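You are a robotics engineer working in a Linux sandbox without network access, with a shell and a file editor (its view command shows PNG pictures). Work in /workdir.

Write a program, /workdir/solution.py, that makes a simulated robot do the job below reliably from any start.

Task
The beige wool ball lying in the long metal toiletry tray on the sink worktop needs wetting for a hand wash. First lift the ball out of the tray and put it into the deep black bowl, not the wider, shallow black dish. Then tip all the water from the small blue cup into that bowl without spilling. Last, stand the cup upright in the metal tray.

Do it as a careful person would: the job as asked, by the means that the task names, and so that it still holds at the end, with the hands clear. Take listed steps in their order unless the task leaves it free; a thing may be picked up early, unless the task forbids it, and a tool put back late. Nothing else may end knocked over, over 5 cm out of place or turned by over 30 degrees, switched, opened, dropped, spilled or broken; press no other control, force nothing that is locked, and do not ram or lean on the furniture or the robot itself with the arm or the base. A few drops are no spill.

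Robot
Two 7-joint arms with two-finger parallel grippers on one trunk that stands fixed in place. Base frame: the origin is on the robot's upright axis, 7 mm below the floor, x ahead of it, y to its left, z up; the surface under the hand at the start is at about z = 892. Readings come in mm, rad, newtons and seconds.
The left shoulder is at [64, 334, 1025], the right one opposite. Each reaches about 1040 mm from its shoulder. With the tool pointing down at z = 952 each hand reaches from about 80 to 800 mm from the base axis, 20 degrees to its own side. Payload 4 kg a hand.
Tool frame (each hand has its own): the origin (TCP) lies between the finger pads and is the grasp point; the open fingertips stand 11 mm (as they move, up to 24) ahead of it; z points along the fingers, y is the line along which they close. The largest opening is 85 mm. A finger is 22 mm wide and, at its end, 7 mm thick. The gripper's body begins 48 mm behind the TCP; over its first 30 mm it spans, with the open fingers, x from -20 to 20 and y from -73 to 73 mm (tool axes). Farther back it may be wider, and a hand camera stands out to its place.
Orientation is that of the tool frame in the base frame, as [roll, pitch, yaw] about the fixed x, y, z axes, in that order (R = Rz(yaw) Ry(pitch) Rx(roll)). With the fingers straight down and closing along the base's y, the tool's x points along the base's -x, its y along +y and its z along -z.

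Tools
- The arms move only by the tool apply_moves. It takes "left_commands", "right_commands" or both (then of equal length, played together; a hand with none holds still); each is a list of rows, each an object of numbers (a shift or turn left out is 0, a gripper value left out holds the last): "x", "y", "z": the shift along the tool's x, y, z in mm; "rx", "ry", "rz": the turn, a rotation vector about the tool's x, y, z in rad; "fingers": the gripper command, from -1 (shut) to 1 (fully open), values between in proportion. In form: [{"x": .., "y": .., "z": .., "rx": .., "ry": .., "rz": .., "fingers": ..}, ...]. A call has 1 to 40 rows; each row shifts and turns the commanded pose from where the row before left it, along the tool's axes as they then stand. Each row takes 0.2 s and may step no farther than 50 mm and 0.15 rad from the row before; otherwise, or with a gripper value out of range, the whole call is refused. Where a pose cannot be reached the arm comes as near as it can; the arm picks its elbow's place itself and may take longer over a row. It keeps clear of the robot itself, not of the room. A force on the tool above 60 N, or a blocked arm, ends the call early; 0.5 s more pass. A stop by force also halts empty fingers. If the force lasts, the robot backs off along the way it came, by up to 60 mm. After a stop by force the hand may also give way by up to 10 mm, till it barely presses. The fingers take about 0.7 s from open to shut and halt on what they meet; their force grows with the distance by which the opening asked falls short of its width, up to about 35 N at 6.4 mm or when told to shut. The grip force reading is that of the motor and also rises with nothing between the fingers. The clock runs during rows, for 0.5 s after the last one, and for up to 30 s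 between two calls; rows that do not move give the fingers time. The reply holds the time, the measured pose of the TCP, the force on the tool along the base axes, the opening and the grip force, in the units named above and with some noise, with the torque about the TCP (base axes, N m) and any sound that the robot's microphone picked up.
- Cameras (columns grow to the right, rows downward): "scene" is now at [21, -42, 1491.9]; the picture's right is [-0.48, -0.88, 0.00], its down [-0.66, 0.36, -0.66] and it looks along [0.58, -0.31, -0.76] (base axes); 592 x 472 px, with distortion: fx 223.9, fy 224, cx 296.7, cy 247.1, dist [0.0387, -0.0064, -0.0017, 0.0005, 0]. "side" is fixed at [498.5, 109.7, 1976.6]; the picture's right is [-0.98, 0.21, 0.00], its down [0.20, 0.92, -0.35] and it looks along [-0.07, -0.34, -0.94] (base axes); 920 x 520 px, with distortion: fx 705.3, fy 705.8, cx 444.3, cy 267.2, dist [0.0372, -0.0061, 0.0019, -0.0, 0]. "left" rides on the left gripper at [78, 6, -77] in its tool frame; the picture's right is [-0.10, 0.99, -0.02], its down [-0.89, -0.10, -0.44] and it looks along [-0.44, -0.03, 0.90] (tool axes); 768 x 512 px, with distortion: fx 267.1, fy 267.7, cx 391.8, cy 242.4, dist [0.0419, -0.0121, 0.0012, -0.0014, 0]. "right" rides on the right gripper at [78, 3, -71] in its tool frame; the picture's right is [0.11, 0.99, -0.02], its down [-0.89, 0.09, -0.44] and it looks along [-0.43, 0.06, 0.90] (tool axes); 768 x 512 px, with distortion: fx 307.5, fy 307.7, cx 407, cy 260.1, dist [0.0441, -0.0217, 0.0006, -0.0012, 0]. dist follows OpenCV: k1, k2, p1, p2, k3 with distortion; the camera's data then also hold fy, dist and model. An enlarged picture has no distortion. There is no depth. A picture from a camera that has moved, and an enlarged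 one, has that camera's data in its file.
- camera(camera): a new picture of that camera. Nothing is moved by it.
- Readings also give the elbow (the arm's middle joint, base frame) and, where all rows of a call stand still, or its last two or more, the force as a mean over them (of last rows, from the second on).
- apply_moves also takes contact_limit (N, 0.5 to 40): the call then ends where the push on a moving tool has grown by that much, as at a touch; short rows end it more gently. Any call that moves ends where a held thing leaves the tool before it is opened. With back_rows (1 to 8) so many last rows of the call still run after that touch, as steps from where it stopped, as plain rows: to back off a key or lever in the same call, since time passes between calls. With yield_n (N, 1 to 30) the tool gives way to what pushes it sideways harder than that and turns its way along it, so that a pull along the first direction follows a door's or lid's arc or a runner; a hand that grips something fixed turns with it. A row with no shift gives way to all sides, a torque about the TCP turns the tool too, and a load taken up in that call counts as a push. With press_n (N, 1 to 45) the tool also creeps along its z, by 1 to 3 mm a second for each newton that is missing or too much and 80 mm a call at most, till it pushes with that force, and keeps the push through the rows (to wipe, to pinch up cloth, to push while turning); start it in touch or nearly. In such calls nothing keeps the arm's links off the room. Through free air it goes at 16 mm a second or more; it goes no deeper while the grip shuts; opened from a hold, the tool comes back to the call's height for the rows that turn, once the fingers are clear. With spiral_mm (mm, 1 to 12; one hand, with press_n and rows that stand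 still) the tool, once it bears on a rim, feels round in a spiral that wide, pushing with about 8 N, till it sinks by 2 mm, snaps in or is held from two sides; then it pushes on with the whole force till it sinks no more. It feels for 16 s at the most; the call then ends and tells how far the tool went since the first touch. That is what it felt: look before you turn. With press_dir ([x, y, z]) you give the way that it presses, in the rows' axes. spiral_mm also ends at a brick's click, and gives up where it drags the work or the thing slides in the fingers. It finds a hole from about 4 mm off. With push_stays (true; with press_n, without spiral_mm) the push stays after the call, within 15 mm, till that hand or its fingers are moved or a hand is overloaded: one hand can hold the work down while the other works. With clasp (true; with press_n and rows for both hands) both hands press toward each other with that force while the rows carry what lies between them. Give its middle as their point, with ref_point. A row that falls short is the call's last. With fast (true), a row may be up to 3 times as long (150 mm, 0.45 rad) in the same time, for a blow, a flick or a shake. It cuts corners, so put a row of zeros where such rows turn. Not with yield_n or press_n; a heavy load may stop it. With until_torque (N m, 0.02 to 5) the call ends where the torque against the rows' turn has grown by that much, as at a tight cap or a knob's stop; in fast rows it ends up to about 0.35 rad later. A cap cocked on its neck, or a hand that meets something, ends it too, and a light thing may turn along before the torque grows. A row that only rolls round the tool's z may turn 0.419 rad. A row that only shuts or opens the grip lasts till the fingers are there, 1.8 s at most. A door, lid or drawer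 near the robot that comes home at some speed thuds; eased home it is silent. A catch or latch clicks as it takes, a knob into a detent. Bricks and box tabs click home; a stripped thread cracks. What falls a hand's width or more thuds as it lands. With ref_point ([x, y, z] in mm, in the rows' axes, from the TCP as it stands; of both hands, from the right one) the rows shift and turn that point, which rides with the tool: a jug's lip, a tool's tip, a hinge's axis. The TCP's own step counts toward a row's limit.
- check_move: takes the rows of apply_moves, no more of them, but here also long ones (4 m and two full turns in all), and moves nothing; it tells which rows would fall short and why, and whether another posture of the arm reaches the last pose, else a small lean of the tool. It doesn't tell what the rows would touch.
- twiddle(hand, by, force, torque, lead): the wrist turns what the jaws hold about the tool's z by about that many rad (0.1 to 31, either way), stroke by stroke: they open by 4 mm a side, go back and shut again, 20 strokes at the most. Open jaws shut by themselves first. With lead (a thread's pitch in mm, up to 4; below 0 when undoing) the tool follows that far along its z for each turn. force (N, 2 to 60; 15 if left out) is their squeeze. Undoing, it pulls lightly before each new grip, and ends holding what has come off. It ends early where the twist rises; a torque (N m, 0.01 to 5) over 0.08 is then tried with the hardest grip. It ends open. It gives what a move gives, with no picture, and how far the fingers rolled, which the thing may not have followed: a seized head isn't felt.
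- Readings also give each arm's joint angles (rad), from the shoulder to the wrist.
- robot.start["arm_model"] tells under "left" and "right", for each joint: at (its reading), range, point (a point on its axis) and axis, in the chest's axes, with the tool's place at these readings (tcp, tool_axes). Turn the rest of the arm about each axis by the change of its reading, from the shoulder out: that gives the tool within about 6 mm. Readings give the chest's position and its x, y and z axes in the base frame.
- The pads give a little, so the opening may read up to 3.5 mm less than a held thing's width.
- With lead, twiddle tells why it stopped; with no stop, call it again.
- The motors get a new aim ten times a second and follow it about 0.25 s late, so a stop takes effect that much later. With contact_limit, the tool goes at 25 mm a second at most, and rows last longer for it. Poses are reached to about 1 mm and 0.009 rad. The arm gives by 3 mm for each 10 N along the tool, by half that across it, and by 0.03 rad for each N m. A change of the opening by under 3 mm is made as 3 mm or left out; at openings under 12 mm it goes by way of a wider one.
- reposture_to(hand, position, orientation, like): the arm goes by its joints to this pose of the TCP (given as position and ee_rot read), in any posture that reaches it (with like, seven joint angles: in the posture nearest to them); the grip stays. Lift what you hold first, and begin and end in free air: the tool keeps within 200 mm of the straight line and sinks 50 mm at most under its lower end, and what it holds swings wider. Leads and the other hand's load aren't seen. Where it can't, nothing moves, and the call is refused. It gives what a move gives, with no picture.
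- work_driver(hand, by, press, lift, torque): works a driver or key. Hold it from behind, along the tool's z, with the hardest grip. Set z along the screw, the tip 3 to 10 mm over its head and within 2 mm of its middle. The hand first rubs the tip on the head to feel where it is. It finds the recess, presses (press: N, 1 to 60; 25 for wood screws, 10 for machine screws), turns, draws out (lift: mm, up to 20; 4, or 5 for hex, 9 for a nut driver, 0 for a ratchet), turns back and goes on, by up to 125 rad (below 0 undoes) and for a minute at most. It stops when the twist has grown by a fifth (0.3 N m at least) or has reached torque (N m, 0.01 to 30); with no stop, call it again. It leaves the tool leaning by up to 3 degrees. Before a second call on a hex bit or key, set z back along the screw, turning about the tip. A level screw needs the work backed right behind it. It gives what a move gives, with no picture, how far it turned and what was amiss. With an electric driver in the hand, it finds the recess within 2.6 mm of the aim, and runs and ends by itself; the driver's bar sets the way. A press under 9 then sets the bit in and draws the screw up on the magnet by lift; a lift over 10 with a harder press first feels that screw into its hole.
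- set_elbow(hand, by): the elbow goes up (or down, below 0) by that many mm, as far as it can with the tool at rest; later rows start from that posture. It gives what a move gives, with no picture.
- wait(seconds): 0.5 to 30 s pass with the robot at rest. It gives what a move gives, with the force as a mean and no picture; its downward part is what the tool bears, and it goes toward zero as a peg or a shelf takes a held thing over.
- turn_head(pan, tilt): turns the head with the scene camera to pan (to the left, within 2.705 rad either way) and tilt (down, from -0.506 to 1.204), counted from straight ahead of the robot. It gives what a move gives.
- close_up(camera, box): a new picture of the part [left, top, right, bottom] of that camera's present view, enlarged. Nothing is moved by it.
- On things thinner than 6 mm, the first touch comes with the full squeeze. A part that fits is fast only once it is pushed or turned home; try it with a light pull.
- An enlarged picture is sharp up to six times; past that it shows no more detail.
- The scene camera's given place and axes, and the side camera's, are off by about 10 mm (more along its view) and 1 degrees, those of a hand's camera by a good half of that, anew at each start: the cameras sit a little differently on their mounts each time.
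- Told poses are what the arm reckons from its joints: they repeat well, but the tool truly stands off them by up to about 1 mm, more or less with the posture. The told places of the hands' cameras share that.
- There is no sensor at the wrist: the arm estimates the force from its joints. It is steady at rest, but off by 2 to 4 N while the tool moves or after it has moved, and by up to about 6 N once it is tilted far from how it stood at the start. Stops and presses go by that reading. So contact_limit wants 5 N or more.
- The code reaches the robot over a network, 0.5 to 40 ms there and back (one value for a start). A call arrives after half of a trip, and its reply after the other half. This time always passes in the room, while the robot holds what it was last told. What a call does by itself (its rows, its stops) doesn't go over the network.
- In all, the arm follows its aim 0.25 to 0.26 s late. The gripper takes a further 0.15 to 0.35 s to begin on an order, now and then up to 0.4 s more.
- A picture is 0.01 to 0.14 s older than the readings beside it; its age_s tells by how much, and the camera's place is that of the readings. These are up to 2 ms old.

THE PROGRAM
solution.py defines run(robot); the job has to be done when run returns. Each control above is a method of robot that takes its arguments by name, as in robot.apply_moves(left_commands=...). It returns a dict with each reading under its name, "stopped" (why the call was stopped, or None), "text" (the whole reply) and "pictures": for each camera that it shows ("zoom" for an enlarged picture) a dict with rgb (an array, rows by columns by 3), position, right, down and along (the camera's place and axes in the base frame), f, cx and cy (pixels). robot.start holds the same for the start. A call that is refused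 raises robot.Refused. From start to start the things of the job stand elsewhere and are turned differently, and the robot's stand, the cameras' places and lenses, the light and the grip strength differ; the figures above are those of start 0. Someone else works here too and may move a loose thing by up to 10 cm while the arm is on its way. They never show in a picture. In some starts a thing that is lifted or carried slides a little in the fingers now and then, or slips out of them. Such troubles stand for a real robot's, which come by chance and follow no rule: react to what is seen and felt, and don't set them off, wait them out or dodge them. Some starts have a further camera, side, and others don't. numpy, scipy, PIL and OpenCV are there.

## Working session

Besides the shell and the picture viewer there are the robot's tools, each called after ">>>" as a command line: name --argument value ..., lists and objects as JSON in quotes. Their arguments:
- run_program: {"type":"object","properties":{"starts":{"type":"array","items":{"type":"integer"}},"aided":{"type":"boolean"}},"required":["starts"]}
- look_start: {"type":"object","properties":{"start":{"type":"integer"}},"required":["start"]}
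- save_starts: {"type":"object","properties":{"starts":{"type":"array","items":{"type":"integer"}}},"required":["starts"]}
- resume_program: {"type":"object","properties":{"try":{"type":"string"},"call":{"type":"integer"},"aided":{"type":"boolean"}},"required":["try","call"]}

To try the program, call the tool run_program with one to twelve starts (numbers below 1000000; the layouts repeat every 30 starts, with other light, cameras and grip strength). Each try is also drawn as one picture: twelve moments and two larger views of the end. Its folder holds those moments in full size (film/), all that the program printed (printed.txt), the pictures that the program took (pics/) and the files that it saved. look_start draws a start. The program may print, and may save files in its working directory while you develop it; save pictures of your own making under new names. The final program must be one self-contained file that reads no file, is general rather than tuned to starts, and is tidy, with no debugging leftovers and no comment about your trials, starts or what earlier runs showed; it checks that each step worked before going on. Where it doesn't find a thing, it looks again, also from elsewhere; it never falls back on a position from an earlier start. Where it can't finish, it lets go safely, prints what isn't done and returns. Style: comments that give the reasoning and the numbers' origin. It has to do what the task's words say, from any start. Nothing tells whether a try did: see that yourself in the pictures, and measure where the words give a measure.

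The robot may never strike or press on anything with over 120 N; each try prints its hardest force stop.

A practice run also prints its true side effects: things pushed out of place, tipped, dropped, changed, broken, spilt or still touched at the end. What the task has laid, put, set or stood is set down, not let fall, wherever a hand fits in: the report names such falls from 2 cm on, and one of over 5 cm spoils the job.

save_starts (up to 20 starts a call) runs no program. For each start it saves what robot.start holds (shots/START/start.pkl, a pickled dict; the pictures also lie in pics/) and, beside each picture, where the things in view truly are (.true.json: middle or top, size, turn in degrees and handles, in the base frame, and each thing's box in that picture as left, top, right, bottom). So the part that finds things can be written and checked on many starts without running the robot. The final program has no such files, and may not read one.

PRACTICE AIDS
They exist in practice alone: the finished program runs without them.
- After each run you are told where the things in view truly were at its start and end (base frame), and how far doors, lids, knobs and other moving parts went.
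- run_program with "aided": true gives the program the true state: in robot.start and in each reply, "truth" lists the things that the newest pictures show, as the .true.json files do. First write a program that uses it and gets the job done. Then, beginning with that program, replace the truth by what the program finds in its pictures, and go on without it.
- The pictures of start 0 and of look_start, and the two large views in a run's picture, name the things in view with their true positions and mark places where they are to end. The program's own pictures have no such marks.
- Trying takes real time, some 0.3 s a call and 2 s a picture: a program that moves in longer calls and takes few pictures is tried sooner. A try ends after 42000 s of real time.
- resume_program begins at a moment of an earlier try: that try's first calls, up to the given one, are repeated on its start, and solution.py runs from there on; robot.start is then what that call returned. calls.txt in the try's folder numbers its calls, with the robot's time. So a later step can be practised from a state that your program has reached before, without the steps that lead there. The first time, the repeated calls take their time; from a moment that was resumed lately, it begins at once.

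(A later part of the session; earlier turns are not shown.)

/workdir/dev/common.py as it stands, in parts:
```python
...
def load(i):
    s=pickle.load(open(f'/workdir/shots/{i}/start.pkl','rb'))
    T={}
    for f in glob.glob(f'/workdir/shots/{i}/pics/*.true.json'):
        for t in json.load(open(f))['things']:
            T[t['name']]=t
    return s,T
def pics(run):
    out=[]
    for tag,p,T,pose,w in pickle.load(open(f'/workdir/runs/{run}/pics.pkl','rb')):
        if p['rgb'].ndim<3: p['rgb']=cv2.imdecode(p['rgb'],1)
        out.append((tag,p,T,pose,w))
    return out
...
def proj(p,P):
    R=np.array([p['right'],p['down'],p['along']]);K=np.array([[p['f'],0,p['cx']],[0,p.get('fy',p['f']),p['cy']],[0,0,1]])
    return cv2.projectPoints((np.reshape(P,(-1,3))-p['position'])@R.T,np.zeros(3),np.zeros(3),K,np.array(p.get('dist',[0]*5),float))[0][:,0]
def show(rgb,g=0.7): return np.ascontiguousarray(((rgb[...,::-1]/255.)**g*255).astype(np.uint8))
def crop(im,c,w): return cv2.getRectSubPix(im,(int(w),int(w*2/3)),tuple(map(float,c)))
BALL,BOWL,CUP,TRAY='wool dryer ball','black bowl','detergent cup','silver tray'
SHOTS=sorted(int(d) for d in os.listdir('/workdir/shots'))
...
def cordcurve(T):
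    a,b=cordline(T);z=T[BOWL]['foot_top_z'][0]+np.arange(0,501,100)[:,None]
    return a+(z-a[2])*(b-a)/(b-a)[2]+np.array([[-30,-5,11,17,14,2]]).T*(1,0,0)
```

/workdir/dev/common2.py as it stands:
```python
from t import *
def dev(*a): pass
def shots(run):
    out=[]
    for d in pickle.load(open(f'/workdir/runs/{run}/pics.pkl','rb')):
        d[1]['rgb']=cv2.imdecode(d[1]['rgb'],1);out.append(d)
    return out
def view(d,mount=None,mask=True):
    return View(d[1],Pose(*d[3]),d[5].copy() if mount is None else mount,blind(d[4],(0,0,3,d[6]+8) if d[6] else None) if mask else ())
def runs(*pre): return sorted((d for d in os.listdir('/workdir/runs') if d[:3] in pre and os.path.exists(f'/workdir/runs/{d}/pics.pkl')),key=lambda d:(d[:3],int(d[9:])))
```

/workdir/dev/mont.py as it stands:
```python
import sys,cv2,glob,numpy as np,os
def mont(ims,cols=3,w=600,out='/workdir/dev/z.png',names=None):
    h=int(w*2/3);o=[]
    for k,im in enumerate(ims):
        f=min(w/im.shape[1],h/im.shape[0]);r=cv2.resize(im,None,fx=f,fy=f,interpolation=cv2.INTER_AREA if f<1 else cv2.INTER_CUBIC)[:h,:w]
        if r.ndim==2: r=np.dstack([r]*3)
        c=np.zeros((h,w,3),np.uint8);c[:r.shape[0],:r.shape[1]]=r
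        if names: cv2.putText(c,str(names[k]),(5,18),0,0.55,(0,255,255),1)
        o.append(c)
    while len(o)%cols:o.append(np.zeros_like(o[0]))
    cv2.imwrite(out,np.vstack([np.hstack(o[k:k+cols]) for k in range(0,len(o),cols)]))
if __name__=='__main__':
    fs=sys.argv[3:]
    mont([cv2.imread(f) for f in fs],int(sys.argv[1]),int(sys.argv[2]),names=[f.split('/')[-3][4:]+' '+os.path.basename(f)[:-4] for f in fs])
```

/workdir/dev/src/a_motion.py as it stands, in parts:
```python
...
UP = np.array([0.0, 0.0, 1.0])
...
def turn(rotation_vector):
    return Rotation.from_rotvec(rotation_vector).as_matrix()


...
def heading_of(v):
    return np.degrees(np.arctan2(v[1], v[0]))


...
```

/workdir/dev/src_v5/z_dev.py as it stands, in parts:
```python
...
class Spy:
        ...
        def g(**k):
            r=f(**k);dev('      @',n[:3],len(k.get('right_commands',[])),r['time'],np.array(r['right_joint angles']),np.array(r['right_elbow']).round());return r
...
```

View /workdir/dev/z.png

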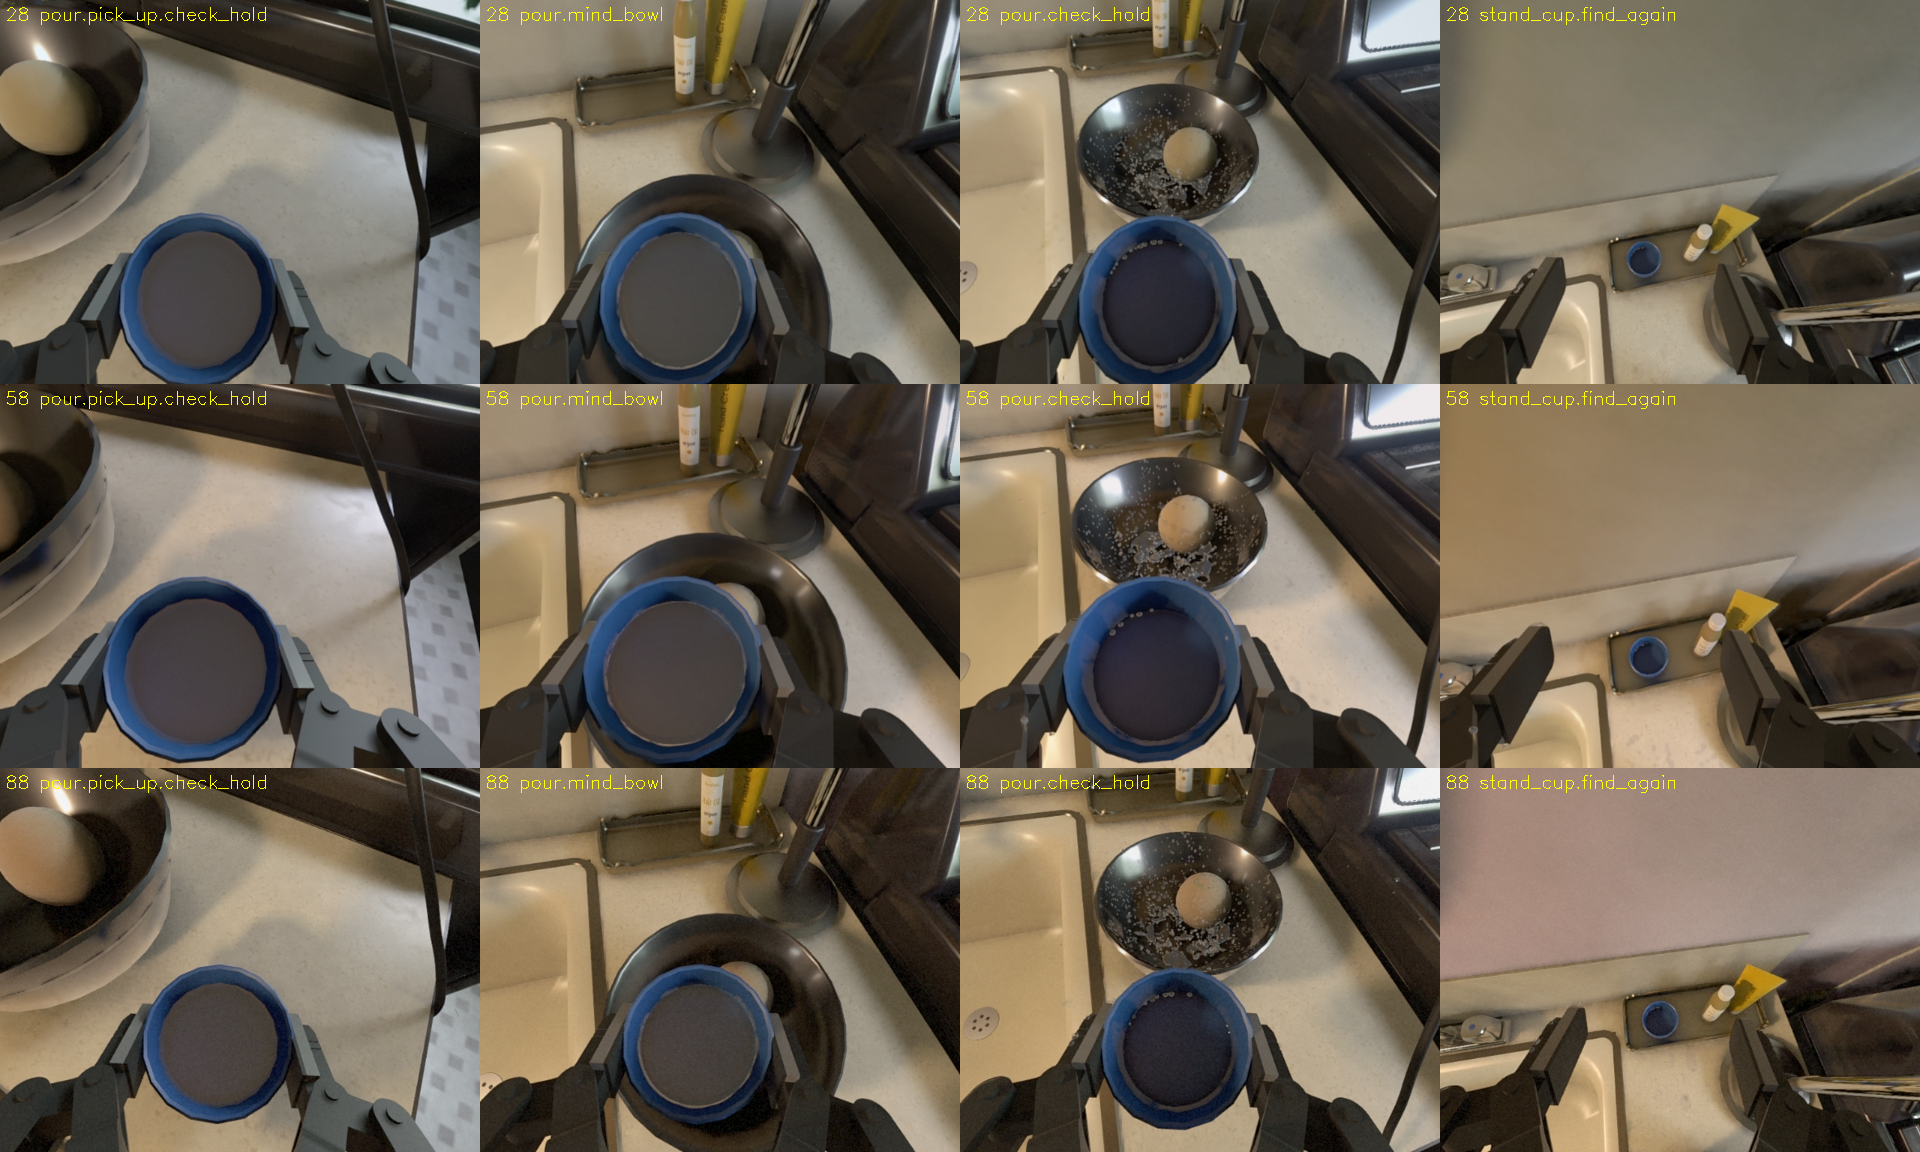

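```bash
cd /workdir/dev; ls ../runs | sed 's/_start.*//' | uniq -c | tr '\n' ' '; cat > q2.py <<'E'
from common import *
from mont import mont
seen={}
for d in sorted(os.listdir('../runs'),reverse=True):
    f=f'../runs/{d}/pics.pkl'
    if not os.path.exists(f) or '_start' not in d: continue
    try: n=int(d.split('start')[1])
    except: continue
    if n%30 in seen: continue
    P=pickle.load(open(f,'rb'))
    p=[q for q in P if q[0]=='pour.check_hold']
    if not p or len(p[-1])<8: continue
    p=p[-1];im=show(cv2.imdecode(p[1]['rgb'],1));b=p[7]['bowl']
    c=proj(p[1],b[:3]+[0,0,50])[0]
    seen[n%30]=(d,crop(im,c,300))
k=sorted(seen)
mont([seen[i][1] for i in k],5,390,names=[f'{i} {seen[i][0]}' for i in k])
E
python3 q2.py
```

```text
      1 002       2 003       1 004       1 005       1 006       1 007       1 008       1 009       1 010       1 011       1 012       4 013      12 014       1 015       1 016       1 017       1 018      12 020      12 022       2 023      12 024       6 025       8 026      10 027       5 029       4 030       8 031       1 032       1 033       6 034       4 035       5 036      10 037       1 038       1 039       8 040       1 041       1 042       1 043       1 044       1 045       6 046       1 047       5 048      12 049       6 050       2 051       3 052       5 053       4 054      12 055       3 056       3 057      12 058      10 059       3 061 
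```

View /workdir/dev/z.png

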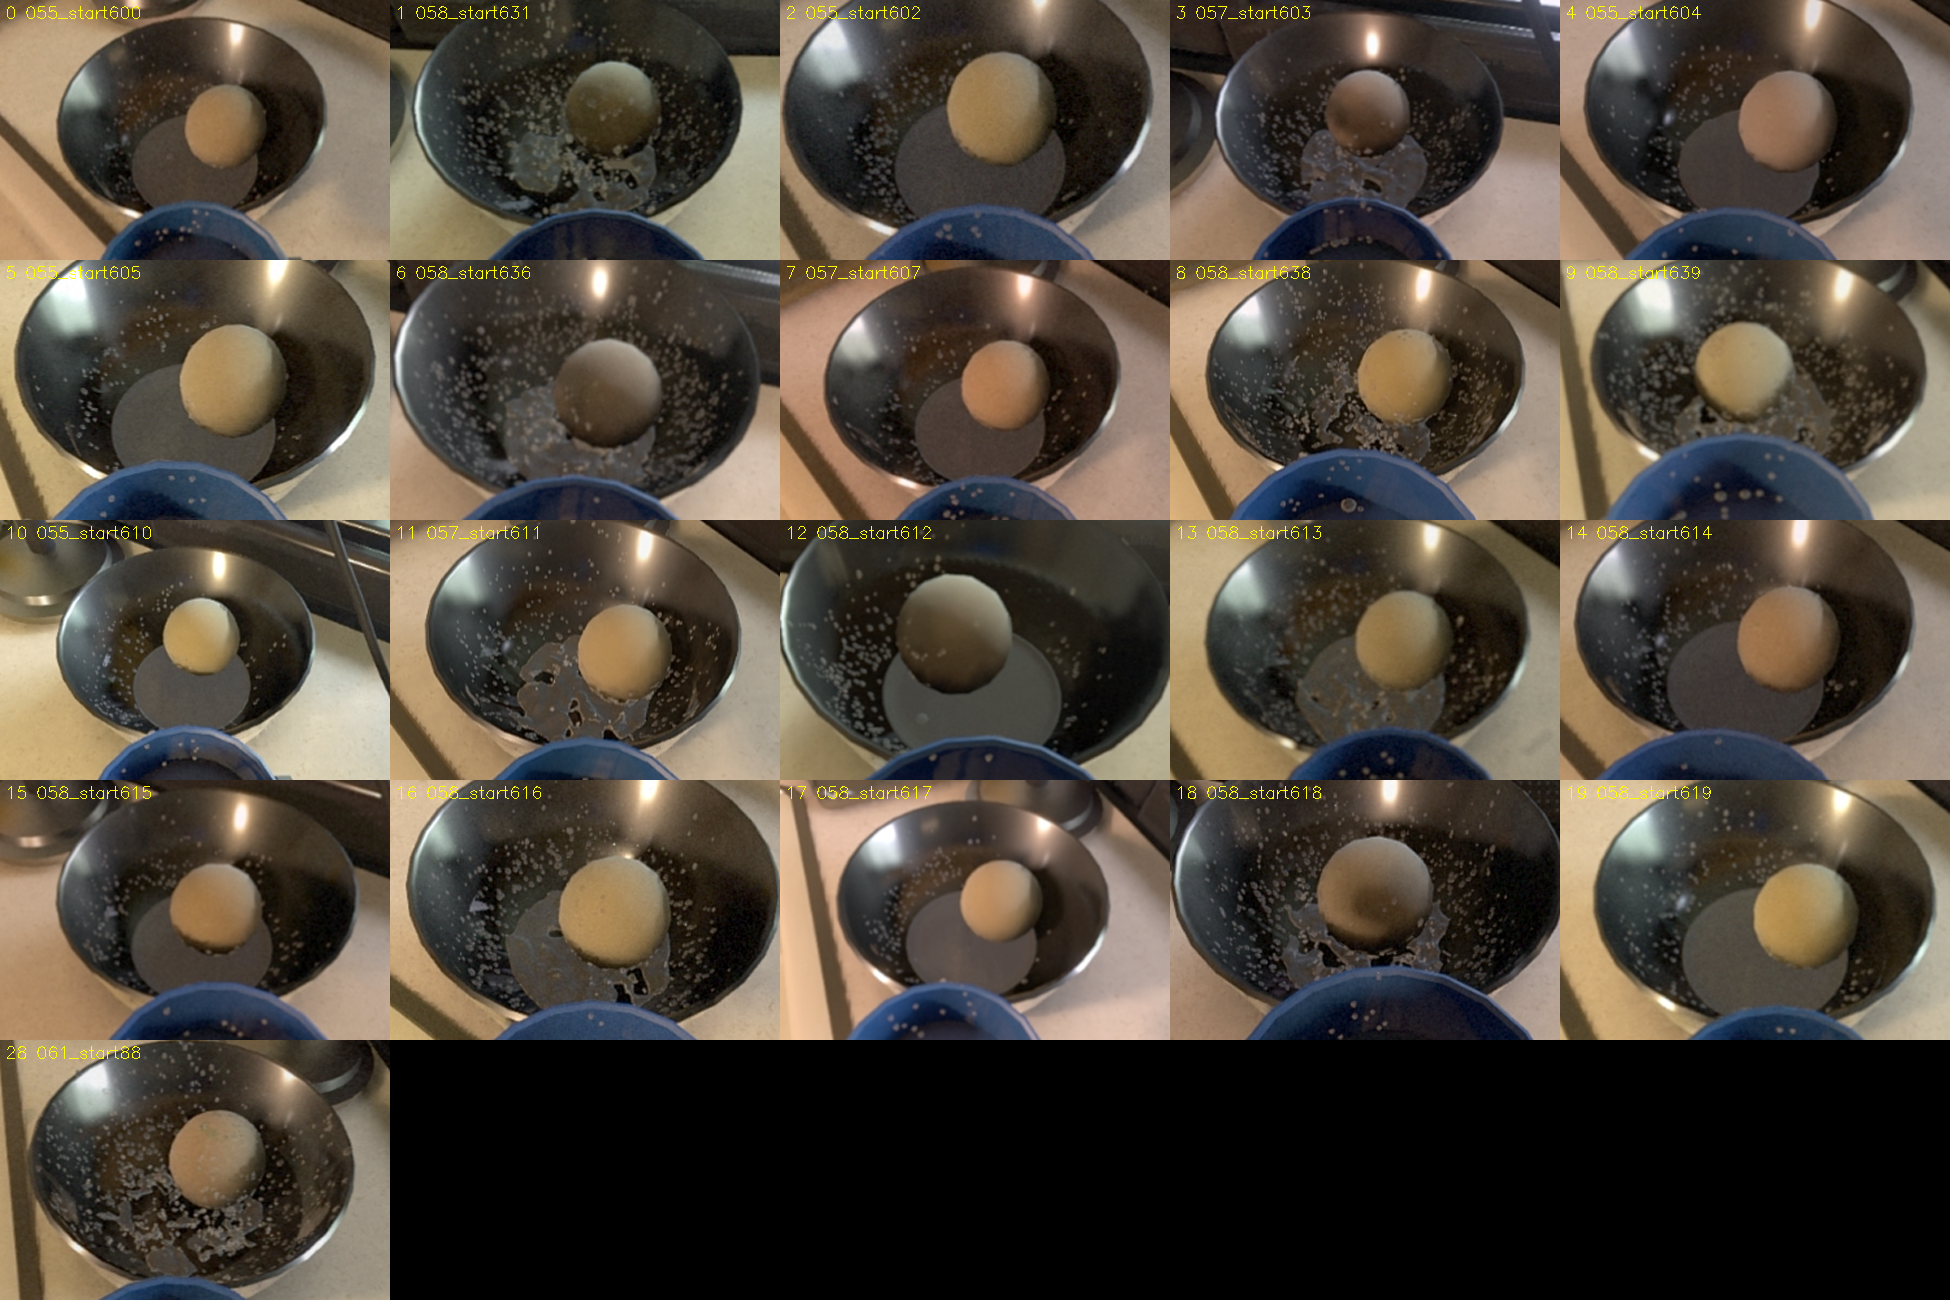

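```bash
cd /workdir/dev; cat > q3.py <<'E'
from common import *
P=pickle.load(open(f'/workdir/runs/061_start28/pics.pkl','rb'))
for k in (14,19,23):
    print(P[k][0]); print(P[k][2][BOWL]); print(P[k][2][CUP])
print(P[23][2].keys())
E
python3 q3.py; cat src/pourtest2.py; cat src/exp2.py; ls *.py; ls ../runs/04[1-7]* | head -40
```

```text
pour.pick_up
{'name': 'black bowl', 'centre': [659.0, -93.0, 898.0], 'size': [179.0, 170.0, 80.0], 'yaw': -177.0, 'tilt': 0, 'foot_top_z': [858.0, 939.0]}
{'name': 'detergent cup', 'centre': [510.0, -79.0, 873.0], 'size': [67.0, 64.0, 29.0], 'yaw': 105.0, 'tilt': 0, 'foot_top_z': [858.0, 887.0]}
pour.check_hold
{'name': 'black bowl', 'centre': [659.0, -93.0, 898.0], 'size': [179.0, 170.0, 80.0], 'yaw': -177.0, 'tilt': 0, 'foot_top_z': [858.0, 939.0]}
{'name': 'detergent cup', 'centre': [518.0, -56.0, 987.0], 'size': [67.0, 64.0, 29.0], 'yaw': 153.0, 'tilt': 0, 'foot_top_z': [972.0, 1002.0]}
stand_cup.find_again
{'name': 'black bowl', 'centre': [659.0, -93.0, 898.0], 'size': [179.0, 170.0, 80.0], 'yaw': -177.0, 'tilt': 0, 'foot_top_z': [858.0, 939.0]}
{'name': 'detergent cup', 'centre': [949.0, -48.0, 877.0], 'size': [67.0, 64.0, 29.0], 'yaw': 158.0, 'tilt': 0, 'foot_top_z': [862.0, 891.0]}
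dict_keys(['wool dryer ball', 'black bowl', 'detergent cup', 'silver tray', 'hair dryer cord', 'hair dryer switch', 'hair dryer', 'hair dryer stand', 'hair oil bottle', 'hand cream tube', 'cold tap', 'faucet spout', 'hair drawer', 'hot tap'])


def from_truth(job):
    S=job.scene;T={}
    for c in ('scene','right'): T.update({t['name']:t for t in job.robot.camera(camera=c)['truth']})
    S.top=T[NAMES['bowl']]['foot_top_z'][0]
    for C in (Cup,Bowl,Ball):
        t=T[NAMES[C.NAME]];r=np.mean(t['size'][:2])/2;setattr(S,C.NAME,C(np.r_[t['centre'][:2],S.top if C is Bowl else t['centre'][2]-C.HEIGHT*r/2,r],[]))
    job.hold=(S.cup.foot-job.arm.pose.p)@job.arm.pose.R
def shots(job,tag):
    arm,S=job.arm,job.scene;o=[]
    arm.follow([Pose(S.bowl.mouth+150*UP-150*level(-45),aim(-45,CUP_TILT))],GENTLE);arm.rows([{}]*2)
    p=job.robot.camera(camera='right')['pictures']['right'];o.append(p)
    u=View(p,arm.pose,np.zeros(6)).project(S.bowl.foot)
    for i,j in itertools.product((-1,0),(-1,0)):
        x,y=u+(i*190,j*150+15);o.append(job.robot.close_up(camera='right',box=[int(a) for a in (x,y,x+190,y+150)])['pictures']['zoom'])
    pickle.dump((o,S.bowl.numbers),open(tag+'.pkl','wb'))
def run(robot):
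    job=Job(robot);arm,S=job.arm,job.scene;from_truth(job);h=round(heading_of(arm.pose.R[:,2]));here=arm.pose
    shots(job,'before');arm.follow([here],GENTLE)
    _,(stop,over,*poses)=min(((c,w) for c,w in ways_to_pour(S,job.hold) if span(here,w[0])<25),key=lambda a:a[0])
    print(INFO[tuple(poses[0].p)])
    arm.follow([stop,over],GENTLE);arm.follow(poses[:1],GENTLE)
    tip(job,poses)
    arm.follow([shifted(pose,up=15) for pose in poses[::-1]]+[over,stop],48)
    robot.camera(camera='right');shots(job,'after')
def tip(job,poses):
    job.arm.follow(poses[1:],45);job.arm.rows([{}]*3)


def marks(job,tag):
    robot,arm=job.robot,job.arm;here=arm.pose
    if tag=='before':
        arm.follow([Pose(np.array([330,60,1230.]),here.R)],48);marks.q=arm.reading('joint angles');marks.P=arm.pose
        p=robot.camera(camera='side')['pictures']['side'];v=np.array([p['right'],p['down'],p['along']])@(job.scene.bowl.foot-p['position']);marks.u=v[:2]/v[2]*p['f']+[p['cx'],p['cy']];marks.w=240*p['f']/v[2]
    else: arm.follow([marks.P],48)
    u,w=marks.u,marks.w;h=w*520/920
    ims=[[robot.close_up(camera='side',box=[int(x) for x in (u[0]+i*w,max(0,u[1]+j*h),u[0]+(i+1)*w,u[1]+(j+1)*h)])['pictures']['zoom']['rgb'][:510,:910,::-1] for i in (-1,0)] for j in (-1,0)]
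    cv2.imwrite(tag+'.png',np.vstack([np.hstack(r) for r in ims]))
    if tag=='before': arm.follow([here],48)
def insist2(self,step):
    ok=insist(self,step)
    if 'side' in self.robot.start['pictures']:
        if step.__name__=='move_ball':
            self.arm.follow(route(self.arm.pose,LOOKOUTS[-1])+LOOKOUTS[-1:]);marks(self,'before')
        if step.__name__=='stand_cup': marks(self,'after')
    return ok
Job.insist=insist2
adj_test.py
ball_test.py
bias_test.py
bowl_test.py
c1.py
c10.py
c11.py
c12.py
c13.py
c2.py
c20.py
c21.py
c22.py
c9.py
calib_test.py
common.py
common2.py
cord_test.py
cordlog.py
cov.py
cov2.py
cov3.py
d1.py
d2.py
d3.py
d4.py
drops.py
e1.py
e_job_experimental.py
ed.py
f5.py
f6.py
fake.py
fake2.py
fake3.py
fake4.py
final_v1.py
final_v5.py
find_test.py
finger_test.py
h1.py
hand_test.py
kin.py
mont.py
q.py
q2.py
q3.py
ref_test.py
scene_test.py
sp.py
t.py
tr1.py
tr10.py
tr11.py
tr12.py
tr2.py
tr3.py
tr4.py
tr5.py
tr6.py
tr7.py
tr8.py
tr9.py
track_test.py
tray_test.py
var.py
w.py
wet.py
wet2.py
../runs/041_start8:
after.pkl
before.pkl
calls.txt
film
film.png
pics
printed.txt
solution.py

../runs/042_start8:
calls.txt
film
film.png
pics
printed.txt
solution.py

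../runs/043_start8:
calls.txt
film
film.png
pics
printed.txt
solution.py

../runs/044_start8:
calls.txt
film
film.png
pics
printed.txt
solution.py

../runs/045_start8:
calls.txt
film
film.png
pics
printed.txt
```

```bash
cd /workdir/runs; for d in 038* 039* 042_start8 043_start8 044_start8 045_start8 047*; do echo "=== $d"; tail -7 $d/solution.py | cut -c1-260; head -5 $d/printed.txt; done; ls -d 040* 046* 048* 049* 05[0-4]* | tr '\n' ' '; cat ../dev/drops.py | head -20; tail -25 061_start28/calls.txt | cut -c1-150
```

```text
=== 038_start303
    for w in (53,47,41):
        arm.fingers(w);rep(f'shut {w}')
        try:
            arm.follow([shifted(home,up=15)],10);rep(' up')
            for k in range(2): arm.rows([{}]*10);rep(' wait')
        except Trouble as e: print(e)
        arm.follow([home],10);arm.fingers(OPEN);rep('open')
open w 85.2 f 0.1 F [2.5 0.7 0.2] [-0.5  0.6 -0.4] [71.0, 71.0, 70.0]
shut 53 w 49.5 f 14.3 F [1.4 0.  2.5] [-0.7  0.1  5.1] [71.0, 71.0, 70.0]
 up w 54.0 f 10.6 F [-0.3 -1.   1.6] [-6.4 -0.2 11.3] [71.0, 71.0, 70.0]
 wait w 61.2 f 0.0 F [1.  1.5 1.2] [-2.7 -0.1 11.2] [71.0, 71.0, 70.0]
 wait w 55.5 f 4.5 F [2.1 1.3 1. ] [-2.6 -0.  13.6] [71.0, 71.0, 70.0]
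=== 039_start303
        b=ball();home=Pose(np.array(b['centre'])+2*UP,R);arm.follow([home],10)
        t=arm.reply['time'];arm.fingers(max(0,b['size'][0]-s));print('squeeze',s,'dt %.1f'%(arm.reply['time']-t),sample(5),rel(),arm.reading('contact_force'))
        try:
            arm.follow([shifted(home,up=18)],10);print('      up',sample(6),rel(),arm.reading('contact_force'))
            arm.follow([Pose(arm.pose.p+p0-ball()['centre']+4*UP,R)],10,6)
        except Trouble as e: print(e)
        arm.fingers(OPEN)
squeeze 18 dt 1.9 50.0/14.8 54.0/11.7 56.0/11.8 58.5/1.4 52.8/21.4 [ 3.9 -0.3  5.1] [1.7 0.9 0.2]
a move was stopped: stopped in row 3 (right hand): the held thing left the tool; the commanded pose is now the measured one
squeeze 8 dt 1.8 62.5/3.0 62.0/2.8 62.0/2.6 62.0/2.1 62.0/2.8 [-1.9  0.2  4.1] [0.4 0.3 2.3]
      up 62.0/2.6 62.0/2.3 62.0/1.9 62.0/1.8 62.0/1.6 62.0/2.2 [-1.5 -0.3  3.6] [ 1.1  1.3 -1. ]
squeeze 12 dt 1.8 59.5/12.6 60.8/5.3 60.5/3.5 60.5/3.0 60.5/2.8 [-0.5  0.1  4.7] [0.5 0.  3.7]
=== 042_start8
    r=robot.camera(camera='side');p=r['pictures']['side'];T={t['name']:t for t in r['truth']}
    v=np.array([p['right'],p['down'],p['along']])@(np.array(T[NAMES['bowl']]['centre'])-p['position']);u=v[:2]/v[2]*p['f']+[p['cx'],p['cy']];w=135*p['f']/v[2]
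    for t in times:
        robot.wait(seconds=t);r=robot.close_up(camera='side',box=[int(x) for x in (u[0]-w,u[1]-w*.8,u[0]+w,u[1]+w*.8)])
        print(r['time'],[(t['centre'],t['yaw'],t['tilt']) for t in r['truth'] if t['name'] in (NAMES['ball'],NAMES['bowl'])])
def run(robot):
    job=Job(Spy(robot));job.get_ready();job.survey();job.pour();watch(robot);print('\n'.join(LOG[-12:]))
Traceback (most recent call last):
=== 043_start8
    for t in times:
        robot.wait(seconds=t);r=robot.close_up(camera='side',box=[int(x) for x in (u[0]-w,u[1]-w*.8,u[0]+w,u[1]+w*.8)])
        print(r['time'],[(t['centre'],t['yaw'],t['tilt']) for t in r['truth'] if t['name'] in (NAMES['ball'],NAMES['bowl'])])
def run(robot):
    job=Job(Spy(robot))
    for s in (job.get_ready,job.survey,job.pour): job.insist(s)
    watch(robot);print('\n'.join(LOG[-12:]))
Traceback (most recent call last):
=== 044_start8
    r=robot.camera(camera='side');p=r['pictures']['side'];T={t['name']:t for t in r['truth']}
    v=np.array([p['right'],p['down'],p['along']])@(np.array(T[NAMES['bowl']]['centre'])-p['position']);u=v[:2]/v[2]*p['f']+[p['cx'],p['cy']];w=135*p['f']/v[2]
    for t in times:
        robot.wait(seconds=t);r=robot.close_up(camera='side',box=[int(x) for x in (u[0]-w,u[1]-w*.8,u[0]+w,u[1]+w*.8)])
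        print([(t['centre'],t['yaw'],t['tilt']) for t in r['truth'] if t['name'] in (NAMES['ball'],NAMES['bowl'])])
def run(robot):
    watch(robot,(0.5,0.5,2,5,10,20))
[([873.0, -67.0, 1013.0], 66.0, 0), ([563.0, -138.0, 1018.0], -174.0, 0)]
[([873.0, -67.0, 1013.0], 66.0, 0), ([563.0, -138.0, 1018.0], -174.0, 0)]
[([873.0, -67.0, 1013.0], 66.0, 0), ([563.0, -138.0, 1018.0], -174.0, 0)]
[([873.0, -67.0, 1013.0], 66.0, 0), ([563.0, -138.0, 1018.0], -174.0, 0)]
[([873.0, -67.0, 1013.0], 66.0, 0), ([563.0, -138.0, 1018.0], -174.0, 0)]
=== 045_start8
    r=robot.camera(camera='side');p=r['pictures']['side'];T={t['name']:t for t in r['truth']}
    v=np.array([p['right'],p['down'],p['along']])@(np.array(T[NAMES['bowl']]['centre'])-p['position']);u=v[:2]/v[2]*p['f']+[p['cx'],p['cy']];w=135*p['f']/v[2]
    for t in times:
        robot.wait(seconds=t);r=robot.close_up(camera='side',box=[int(x) for x in (u[0]-w,u[1]-w*.8,u[0]+w,u[1]+w*.8)])
        print([(t['centre'],t['yaw'],t['tilt']) for t in r['truth'] if t['name'] in (NAMES['ball'],NAMES['bowl'])])
def run(robot):
    watch(robot,(0.5,10,30,30,30,30))
[([574.0, -170.0, 1014.0], 14.0, 0), ([563.0, -140.0, 1018.0], -174.0, 0)]
[([574.0, -170.0, 1015.0], 14.0, 0), ([563.0, -140.0, 1018.0], -174.0, 0)]
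[([574.0, -170.0, 1015.0], 14.0, 0), ([563.0, -140.0, 1018.0], -174.0, 0)]
[([574.0, -170.0, 1016.0], 14.0, 0), ([563.0, -140.0, 1018.0], -174.0, 0)]
[([574.0, -170.0, 1014.0], 14.0, 0), ([563.0, -140.0, 1018.0], -174.0, 0)]
=== 047_start0
        if PICS: pickle.dump(PICS,open('pics.pkl','wb'));open('log.txt','w').write('\n'.join(LOG)+'\n')
def run(robot):
    arm=Arm(robot,'right',robot.start)
    trunk=lambda p:off_line(p,[(-60,0,700),(-60,0,1450)])-40
    arm.rate([[arm.pose]],[(trunk,60),(head_distance,40)],77)
    print(arm.reading('joint angles').tolist(),arm.reading('elbow'),arm.pose.p,'room',arm.debug,arm.low,arm.high,robot.start['text'][:600])
OFF=0.05
[1.702, 1.014, 1.349, 1.4, -0.031, 1.62, -1.724] [  22.9   29.  1242.1] [ 377.6  -92.1 1029.3] room (array([[ -1.91],
       [143.74]]), array([0.42]), array([0.]), array([0.])) [-3.05 -2.2  -3.05  0.03 -3.05 -2.04 -3.05] [3.05 2.2  3.05 2.53 3.05 2.04 3.05] time: 122.8
left_position: [330.0, 399.9, 1219.6]
left_ee_rot: [-3.14, -0.002, -2.545]
left_contact_force: [0.1, 0.1, -1.5]
040_start0 040_start3 040_start303 040_start313 040_start36 040_start4 040_start6 040_start8 046_start0 046_start3 046_start309 046_start38 046_start6 046_start8 048_start0 048_start309 048_start38 048_start6 048_start8 049_start19 049_start314 049_start331 049_start335 049_start337 049_start338 049_start341 049_start346 049_start347 049_start60 049_start64 049_start67 050_start338 050_start368 050_start398 050_start428 050_start458 050_start8 051_start129 051_start398 052_start158 052_start398 052_start428 053_start129 053_start158 053_start398 053_start428 053_start63 054_start158 054_start398 054_start428 054_start63 import sys,glob,cv2,numpy as np
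from mont import mont
ims=[]
def hp(i):
    g=np.sqrt(cv2.cvtColor(i,6).astype('f4')+10);return cv2.GaussianBlur(g,(0,0),1)-cv2.GaussianBlur(g,(0,0),4)
G=lambda r:(255*(r/255.)**0.7).astype('uint8')
for n in sys.argv[1:]:
    d=glob.glob(f'/workdir/runs/{n}*')[0]
    z=[cv2.imread(x) for x in sorted(glob.glob(d+'/pics/*zoom.png'))[-4:]]
    ims+=[np.clip(np.abs(hp(z[2])-hp(z[0]))*900-60,0,255).astype('uint8'),G(z[2])]
mont(ims,2,800)
46 87.0 s apply_moves
47 87.0 s camera
48 88.8 s apply_moves
49 88.8 s camera
50 95.7 s apply_moves
51 95.7 s camera
52 95.8 s camera
53 99.2 s apply_moves
54 99.3 s camera
55 101.3 s apply_moves
56 107.8 s apply_moves
57 108.9 s apply_moves
58 115.7 s apply_moves
59 115.7 s camera
60 117.5 s set_elbow
61 119.9 s apply_moves
62 119.9 s camera
63 120.0 s camera
64 123.5 s apply_moves
65 126.3 s apply_moves
66 126.4 s camera
67 127.7 s apply_moves
68 131.9 s apply_moves
69 135.5 s apply_moves
70 135.5 s camera
```

```bash
cd /workdir/dev; cat > g1.py <<'E'
from t import *
rows=[]
for i in range(30):
    ks=[k for k in SHOTS if k%30==i]
    for k in ks:
        s,T=load(k)
        if all(n in T for n in (BALL,BOWL,CUP,TRAY,'hair dryer cord','faucet spout')): break
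    else: print(i,'missing');continue
    h=(T['faucet spout']['yaw']+45)%90-45
    ht=(T[TRAY]['yaw']+90)%180-90
    R=turn(np.radians(ht)*UP)
    f=lambda p:(np.array(p)@R)[:2]
    c=cordcurve(T)
    print('%2d'%i,'h %4.0f %4.0f'%(h,ht),'top',T[BOWL]['foot_top_z'][0],'tray',f(T[TRAY]['centre']).round(),'cup',f(T[CUP]['centre']).round(),'bowl',f(T[BOWL]['centre']).round(),'cord0',f(c[0]).round(),'cup-cord',(f(T[CUP]['centre'])-f(c[0])).round(),'R',np.round(s['right_position']),'L',np.round(s['left_position']))
E
python3 g1.py; cat h1.py | head -50
```

```text
0 missing
from common2 import *
for run in (runs(*sys.argv[1:]) if len(sys.argv[1])==3 else sys.argv[1:]):
    print(run)
    for k,d in enumerate(shots(run)):
        T=d[2];P=Pose(*d[3])
        if d[0]=='move_ball' or 'check_hold' in d[0]:
            c=T[CUP];rel=np.array(c['centre'])-P.p;h=heading_of(P.R[:,2])
            print('  ',k,d[0].ljust(30),'cup ahead/left/up',np.round([rel@level(h),rel@level(h+90),rel[2]],1) if d[6] else '','tilt',c['tilt'],'ball rel',np.subtract(T[BALL]['centre'],T[BOWL]['centre']),T[BOWL]['centre'])Traceback (most recent call last):
  File "/workdir/dev/g1.py", line 9, in <module>
    h=(T['faucet spout']['yaw']+45)%90-45
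       ~~~~~~~~~~~~~~~~~^^^^^^^
KeyError: 'yaw'
```

```bash
cd /workdir/dev; sed -i "s/,'faucet spout')/)/; s/    h=(T\['faucet spout'\].*/    h=0/" g1.py; python3 g1.py; python3 -c "
from common import *
print(len(SHOTS),[ (i,sum(k%30==i for k in SHOTS)) for i in range(30)])"
```

```text
 0 h    0   -2 top 892.0 tray [ 806. -282.] cup [ 271. -263.] bowl [ 424. -224.] cord0 [ 219. -336.] cup-cord [52. 73.] R [ 315. -335. 1224.] L [ 376.   14. 1224.]
 1 h    0   -2 top 871.0 tray [ 815. -297.] cup [ 297. -181.] bowl [ 456. -364.] cord0 [ 233. -343.] cup-cord [ 64. 162.] R [ 359. -408. 1203.] L [ 460.   -1. 1203.]
 2 h    0    1 top 951.0 tray [ 912. -250.] cup [ 415. -118.] bowl [ 590. -212.] cord0 [ 287. -308.] cup-cord [128. 190.] R [ 373. -336. 1129.] L [ 373.  335. 1130.]
 3 h    0    5 top 949.0 tray [ 876. -324.] cup [ 534. -243.] bowl [ 502. -446.] cord0 [ 253. -384.] cup-cord [281. 140.] R [ 374. -336. 1129.] L [ 373.  336. 1129.]
 4 h    0   -3 top 884.0 tray [ 796. -297.] cup [ 308. -187.] bowl [ 466. -250.] cord0 [ 214. -357.] cup-cord [ 94. 170.] R [ 301. -347. 1215.] L [ 376.  -20. 1216.]
 5 h    0    0 top 903.0 tray [ 815. -288.] cup [ 343. -229.] bowl [ 509. -253.] cord0 [ 221. -346.] cup-cord [122. 117.] R [ 300. -348. 1236.] L [ 374.  335. 1129.]
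 6 h    0    9 top 974.0 tray [ 908. -312.] cup [ 370. -206.] bowl [ 516. -419.] cord0 [ 273. -334.] cup-cord [ 97. 127.] R [ 374. -336. 1129.] L [ 374.  335. 1130.]
 7 h    0    6 top 859.0 tray [ 805. -305.] cup [ 297. -248.] bowl [ 508. -265.] cord0 [ 228. -349.] cup-cord [ 69. 101.] R [ 300. -227. 1219.] L [ 459.   21. 1190.]
 8 h    0    7 top 973.0 tray [ 872. -251.] cup [ 329. -165.] bowl [ 542. -206.] cord0 [ 233. -300.] cup-cord [ 96. 135.] R [ 374. -336. 1129.] L [ 374.  335. 1130.]
 9 h    0   -7 top 992.0 tray [ 920. -211.] cup [ 396. -123.] bowl [ 581. -175.] cord0 [ 265. -283.] cup-cord [131. 160.] R [ 499. -335. 1129.] L [ 374.  335. 1130.]
10 h    0   -2 top 853.0 tray [ 760. -297.] cup [ 245. -264.] bowl [ 415. -332.] cord0 [ 198. -334.] cup-cord [47. 70.] R [ 355. -411. 1210.] L [ 398.  419. 1183.]
11 h    0   -4 top 879.0 tray [ 828. -291.] cup [ 295. -170.] bowl [ 531. -257.] cord0 [ 250. -348.] cup-cord [ 45. 178.] R [ 337. -314. 1210.] L [ 376.  -10. 1210.]
12 h    0    1 top 945.0 tray [ 845. -307.] cup [ 277. -208.] bowl [ 445. -415.] cord0 [ 211. -367.] cup-cord [ 66. 159.] R [ 499. -336. 1129.] L [ 374.  335. 1129.]
13 h    0    5 top 887.0 tray [ 782. -251.] cup [ 251. -252.] bowl [ 438. -242.] cord0 [ 191. -310.] cup-cord [60. 58.] R [ 330. -320. 1220.] L [ 372.   56. 1220.]
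14 h    0    2 top 879.0 tray [ 775. -324.] cup [ 261. -212.] bowl [ 473. -292.] cord0 [ 188. -384.] cup-cord [ 72. 172.] R [ 341. -307. 1213.] L [ 459.    6. 1211.]
15 h    0   -2 top 858.0 tray [ 811. -272.] cup [ 369. -147.] bowl [ 445. -313.] cord0 [ 239. -324.] cup-cord [131. 177.] R [ 355. -412. 1188.] L [ 459.  -24. 1189.]
16 h    0   -3 top 962.0 tray [ 926. -317.] cup [ 342. -253.] bowl [ 524. -252.] cord0 [ 290. -373.] cup-cord [ 51. 119.] R [ 374. -335. 1130.] L [ 374.  335. 1130.]
17 h    0    1 top 891.0 tray [ 784. -344.] cup [ 302. -272.] bowl [ 491. -279.] cord0 [ 196. -349.] cup-cord [106.  77.] R [ 338. -425. 1225.] L [ 375.  -26. 1224.]
18 h    0   -1 top 982.0 tray [ 922. -308.] cup [ 401. -169.] bowl [ 511. -382.] cord0 [ 269. -368.] cup-cord [132. 199.] R [ 374. -335. 1130.] L [ 374.  335. 1129.]
19 h    0    4 top 866.0 tray [ 773. -300.] cup [ 272. -292.] bowl [ 438. -271.] cord0 [ 197. -345.] cup-cord [75. 53.] R [ 345. -420. 1226.] L [ 374.   36. 1250.]
20 h    0    2 top 974.0 tray [ 870. -233.] cup [ 277. -161.] bowl [ 438. -356.] cord0 [ 222. -310.] cup-cord [ 54. 150.] R [ 374. -336. 1130.] L [ 374.  335. 1130.]
21 h    0   -5 top 984.0 tray [ 983. -251.] cup [ 385. -252.] bowl [ 569. -283.] cord0 [ 338. -319.] cup-cord [47. 66.] R [ 374. -335. 1129.] L [ 374.  335. 1130.]
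22 h    0    6 top 989.0 tray [ 889. -259.] cup [ 450. -169.] bowl [ 459. -355.] cord0 [ 243. -326.] cup-cord [207. 157.] R [ 373. -335. 1129.] L [ 374.  336. 1129.]
23 h    0    6 top 985.0 tray [ 937. -297.] cup [ 333. -207.] bowl [ 521. -436.] cord0 [ 283. -363.] cup-cord [ 51. 156.] R [ 374. -336. 1129.] L [ 374.  335. 1130.]
24 h    0   -6 top 885.0 tray [ 814. -324.] cup [ 300. -224.] bowl [ 514. -293.] cord0 [ 232. -389.] cup-cord [ 68. 165.] R [ 350. -416. 1218.] L [ 398.  418. 1216.]
25 h    0   -7 top 956.0 tray [ 954. -243.] cup [ 390. -239.] bowl [ 580. -288.] cord0 [ 324. -313.] cup-cord [66. 73.] R [ 373. -336. 1129.] L [ 374.  335. 1130.]
26 h    0    7 top 903.0 tray [ 886. -271.] cup [ 435. -181.] bowl [ 580. -235.] cord0 [ 292. -324.] cup-cord [144. 142.] R [ 299. -228. 1237.] L [ 370.   68. 1237.]
27 missing
28 h    0    3 top 858.0 tray [ 947. -165.] cup [ 505. -105.] bowl [ 653. -127.] cord0 [ 377. -217.] cup-cord [129. 112.] R [ 327. -186. 1189.] L [ 368.   79. 1212.]
29 h    0   -5 top 975.0 tray [ 907. -312.] cup [ 378. -190.] bowl [ 576. -274.] cord0 [ 267. -376.] cup-cord [111. 186.] R [ 373. -334. 1129.] L [ 374.  336. 1129.]
97 [(0, 2), (1, 2), (2, 8), (3, 4), (4, 2), (5, 2), (6, 10), (7, 2), (8, 12), (9, 10), (10, 2), (11, 1), (12, 4), (13, 2), (14, 1), (15, 2), (16, 4), (17, 1), (18, 4), (19, 2), (20, 1), (21, 1), (22, 1), (23, 1), (24, 1), (25, 1), (26, 2), (27, 8), (28, 3), (29, 1)]
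```

```bash
cd /workdir/dev; cat > g2.py <<'E'
from t import *
o=[]
for k in sorted(SHOTS,key=lambda k:(k%30,k)):
    s,T=load(k);p=s['pictures']['scene']
    if TRAY not in T: print(k,'no tray');continue
    ht=(T[TRAY]['yaw']+90)%180-90;R=turn(np.radians(ht)*UP)
    e,a=np.array(p['position']),np.array(p['along']);g=e+a*(930-e[2])/a[2]
    d=((g-T[TRAY]['centre'])@R)[:2];o.append(d)
    if k%30 in(27,28,8,3): print(k,d.round(),g.round(),np.round(s['head pan, tilt'],2),ht-heading_of(g))
o=np.array(o);print(o.min(0),o.max(0),o.mean(0),o.std(0))
E
python3 g2.py; python3 - <<'E'
import sys;sys.path.insert(0,'/workdir/dev')
from common import *
from mont import mont
mont([show(load(k)[0]['pictures']['scene']['rgb']) for k in (27,57,28,9)],2,900,names=[27,57,28,9])
E
```

```text
3 [-364. -179.] [ 554. -456.  930.] [-0.64  0.71] 44.45280363763603
33 [ 21. -43.] [ 926. -287.  930.] [-0.28  0.57] 22.238289235644096
63 [-378.   30.] [ 521. -250.  930.] [-0.41  0.81] 30.57667431808059
93 [-322. -194.] [ 597. -468.  930.] [-0.62  0.69] 43.079062137429794
8 [-437.  -22.] [ 465. -218.  930.] [-0.4   0.87] 32.08684331333366
38 [-501.   12.] [ 398. -192.  930.] [-0.4   0.94] 32.73693889081766
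68 [-346.  -21.] [ 555. -206.  930.] [-0.33  0.8 ] 27.395063917268942
98 [-196.   56.] [ 695. -111.  930.] [-0.15  0.71] 16.084152811775226
128 [-395.   69.] [ 496. -122.  930.] [-0.22  0.87] 20.869781814621362
158 [-347.   48.] [ 545. -138.  930.] [-0.22  0.82] 21.17622056074321
188 [-160.  186.] [715.  22. 930.] [0.03 0.71] 5.2050238189340785
218 [-455.   -4.] [ 445. -203.  930.] [-0.38  0.89] 31.475508497892644
248 [-374.   12.] [ 523. -177.  930.] [-0.3   0.83] 25.698760473404327
278 [-253.  168.] [624.  -7. 930.] [-0.01  0.77] 7.62325180563971
308 [-178.  130.] [703. -36. 930.] [-0.05  0.71] 9.912582158997365
338 [-228.   51.] [ 663. -120.  930.] [-0.17  0.74] 17.289290226320098
27 [-244. -136.] [775. 428. 930.] [0.48 0.61] 14.08139369526127
57 [-112. -228.] [935. 451. 930.] [0.43 0.54] 17.261132809116987
87 [ -80. -178.] [924. 509. 930.] [0.48 0.53] 14.135960142898778
117 [ 184. -137.] [1089.  719.  930.] [0.56 0.45] 9.557881074456503
147 [-319.  -98.] [695. 405. 930.] [0.49 0.66] 12.781451826055903
177 [ 48. -77.] [949. 670. 930.] [0.59 0.5 ] 7.760488414558637
207 [-305. -174.] [757. 358. 930.] [0.42 0.64] 17.659740251464005
237 [-80. -20.] [816. 624. 930.] [0.62 0.55] 5.589592171066684
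28 [-422.    7.] [ 533. -130.  930.] [-0.22  0.83] 16.729619200381364
58 [-474.   86.] [476. -54. 930.] [-0.1   0.89] 9.526943484853458
88 [-449.  105.] [500. -34. 930.] [-0.06  0.87] 6.871824519542887
[-539.78 -228.39] [183.5  262.87] [-300.32    9.79] [130.05 104.59]
```

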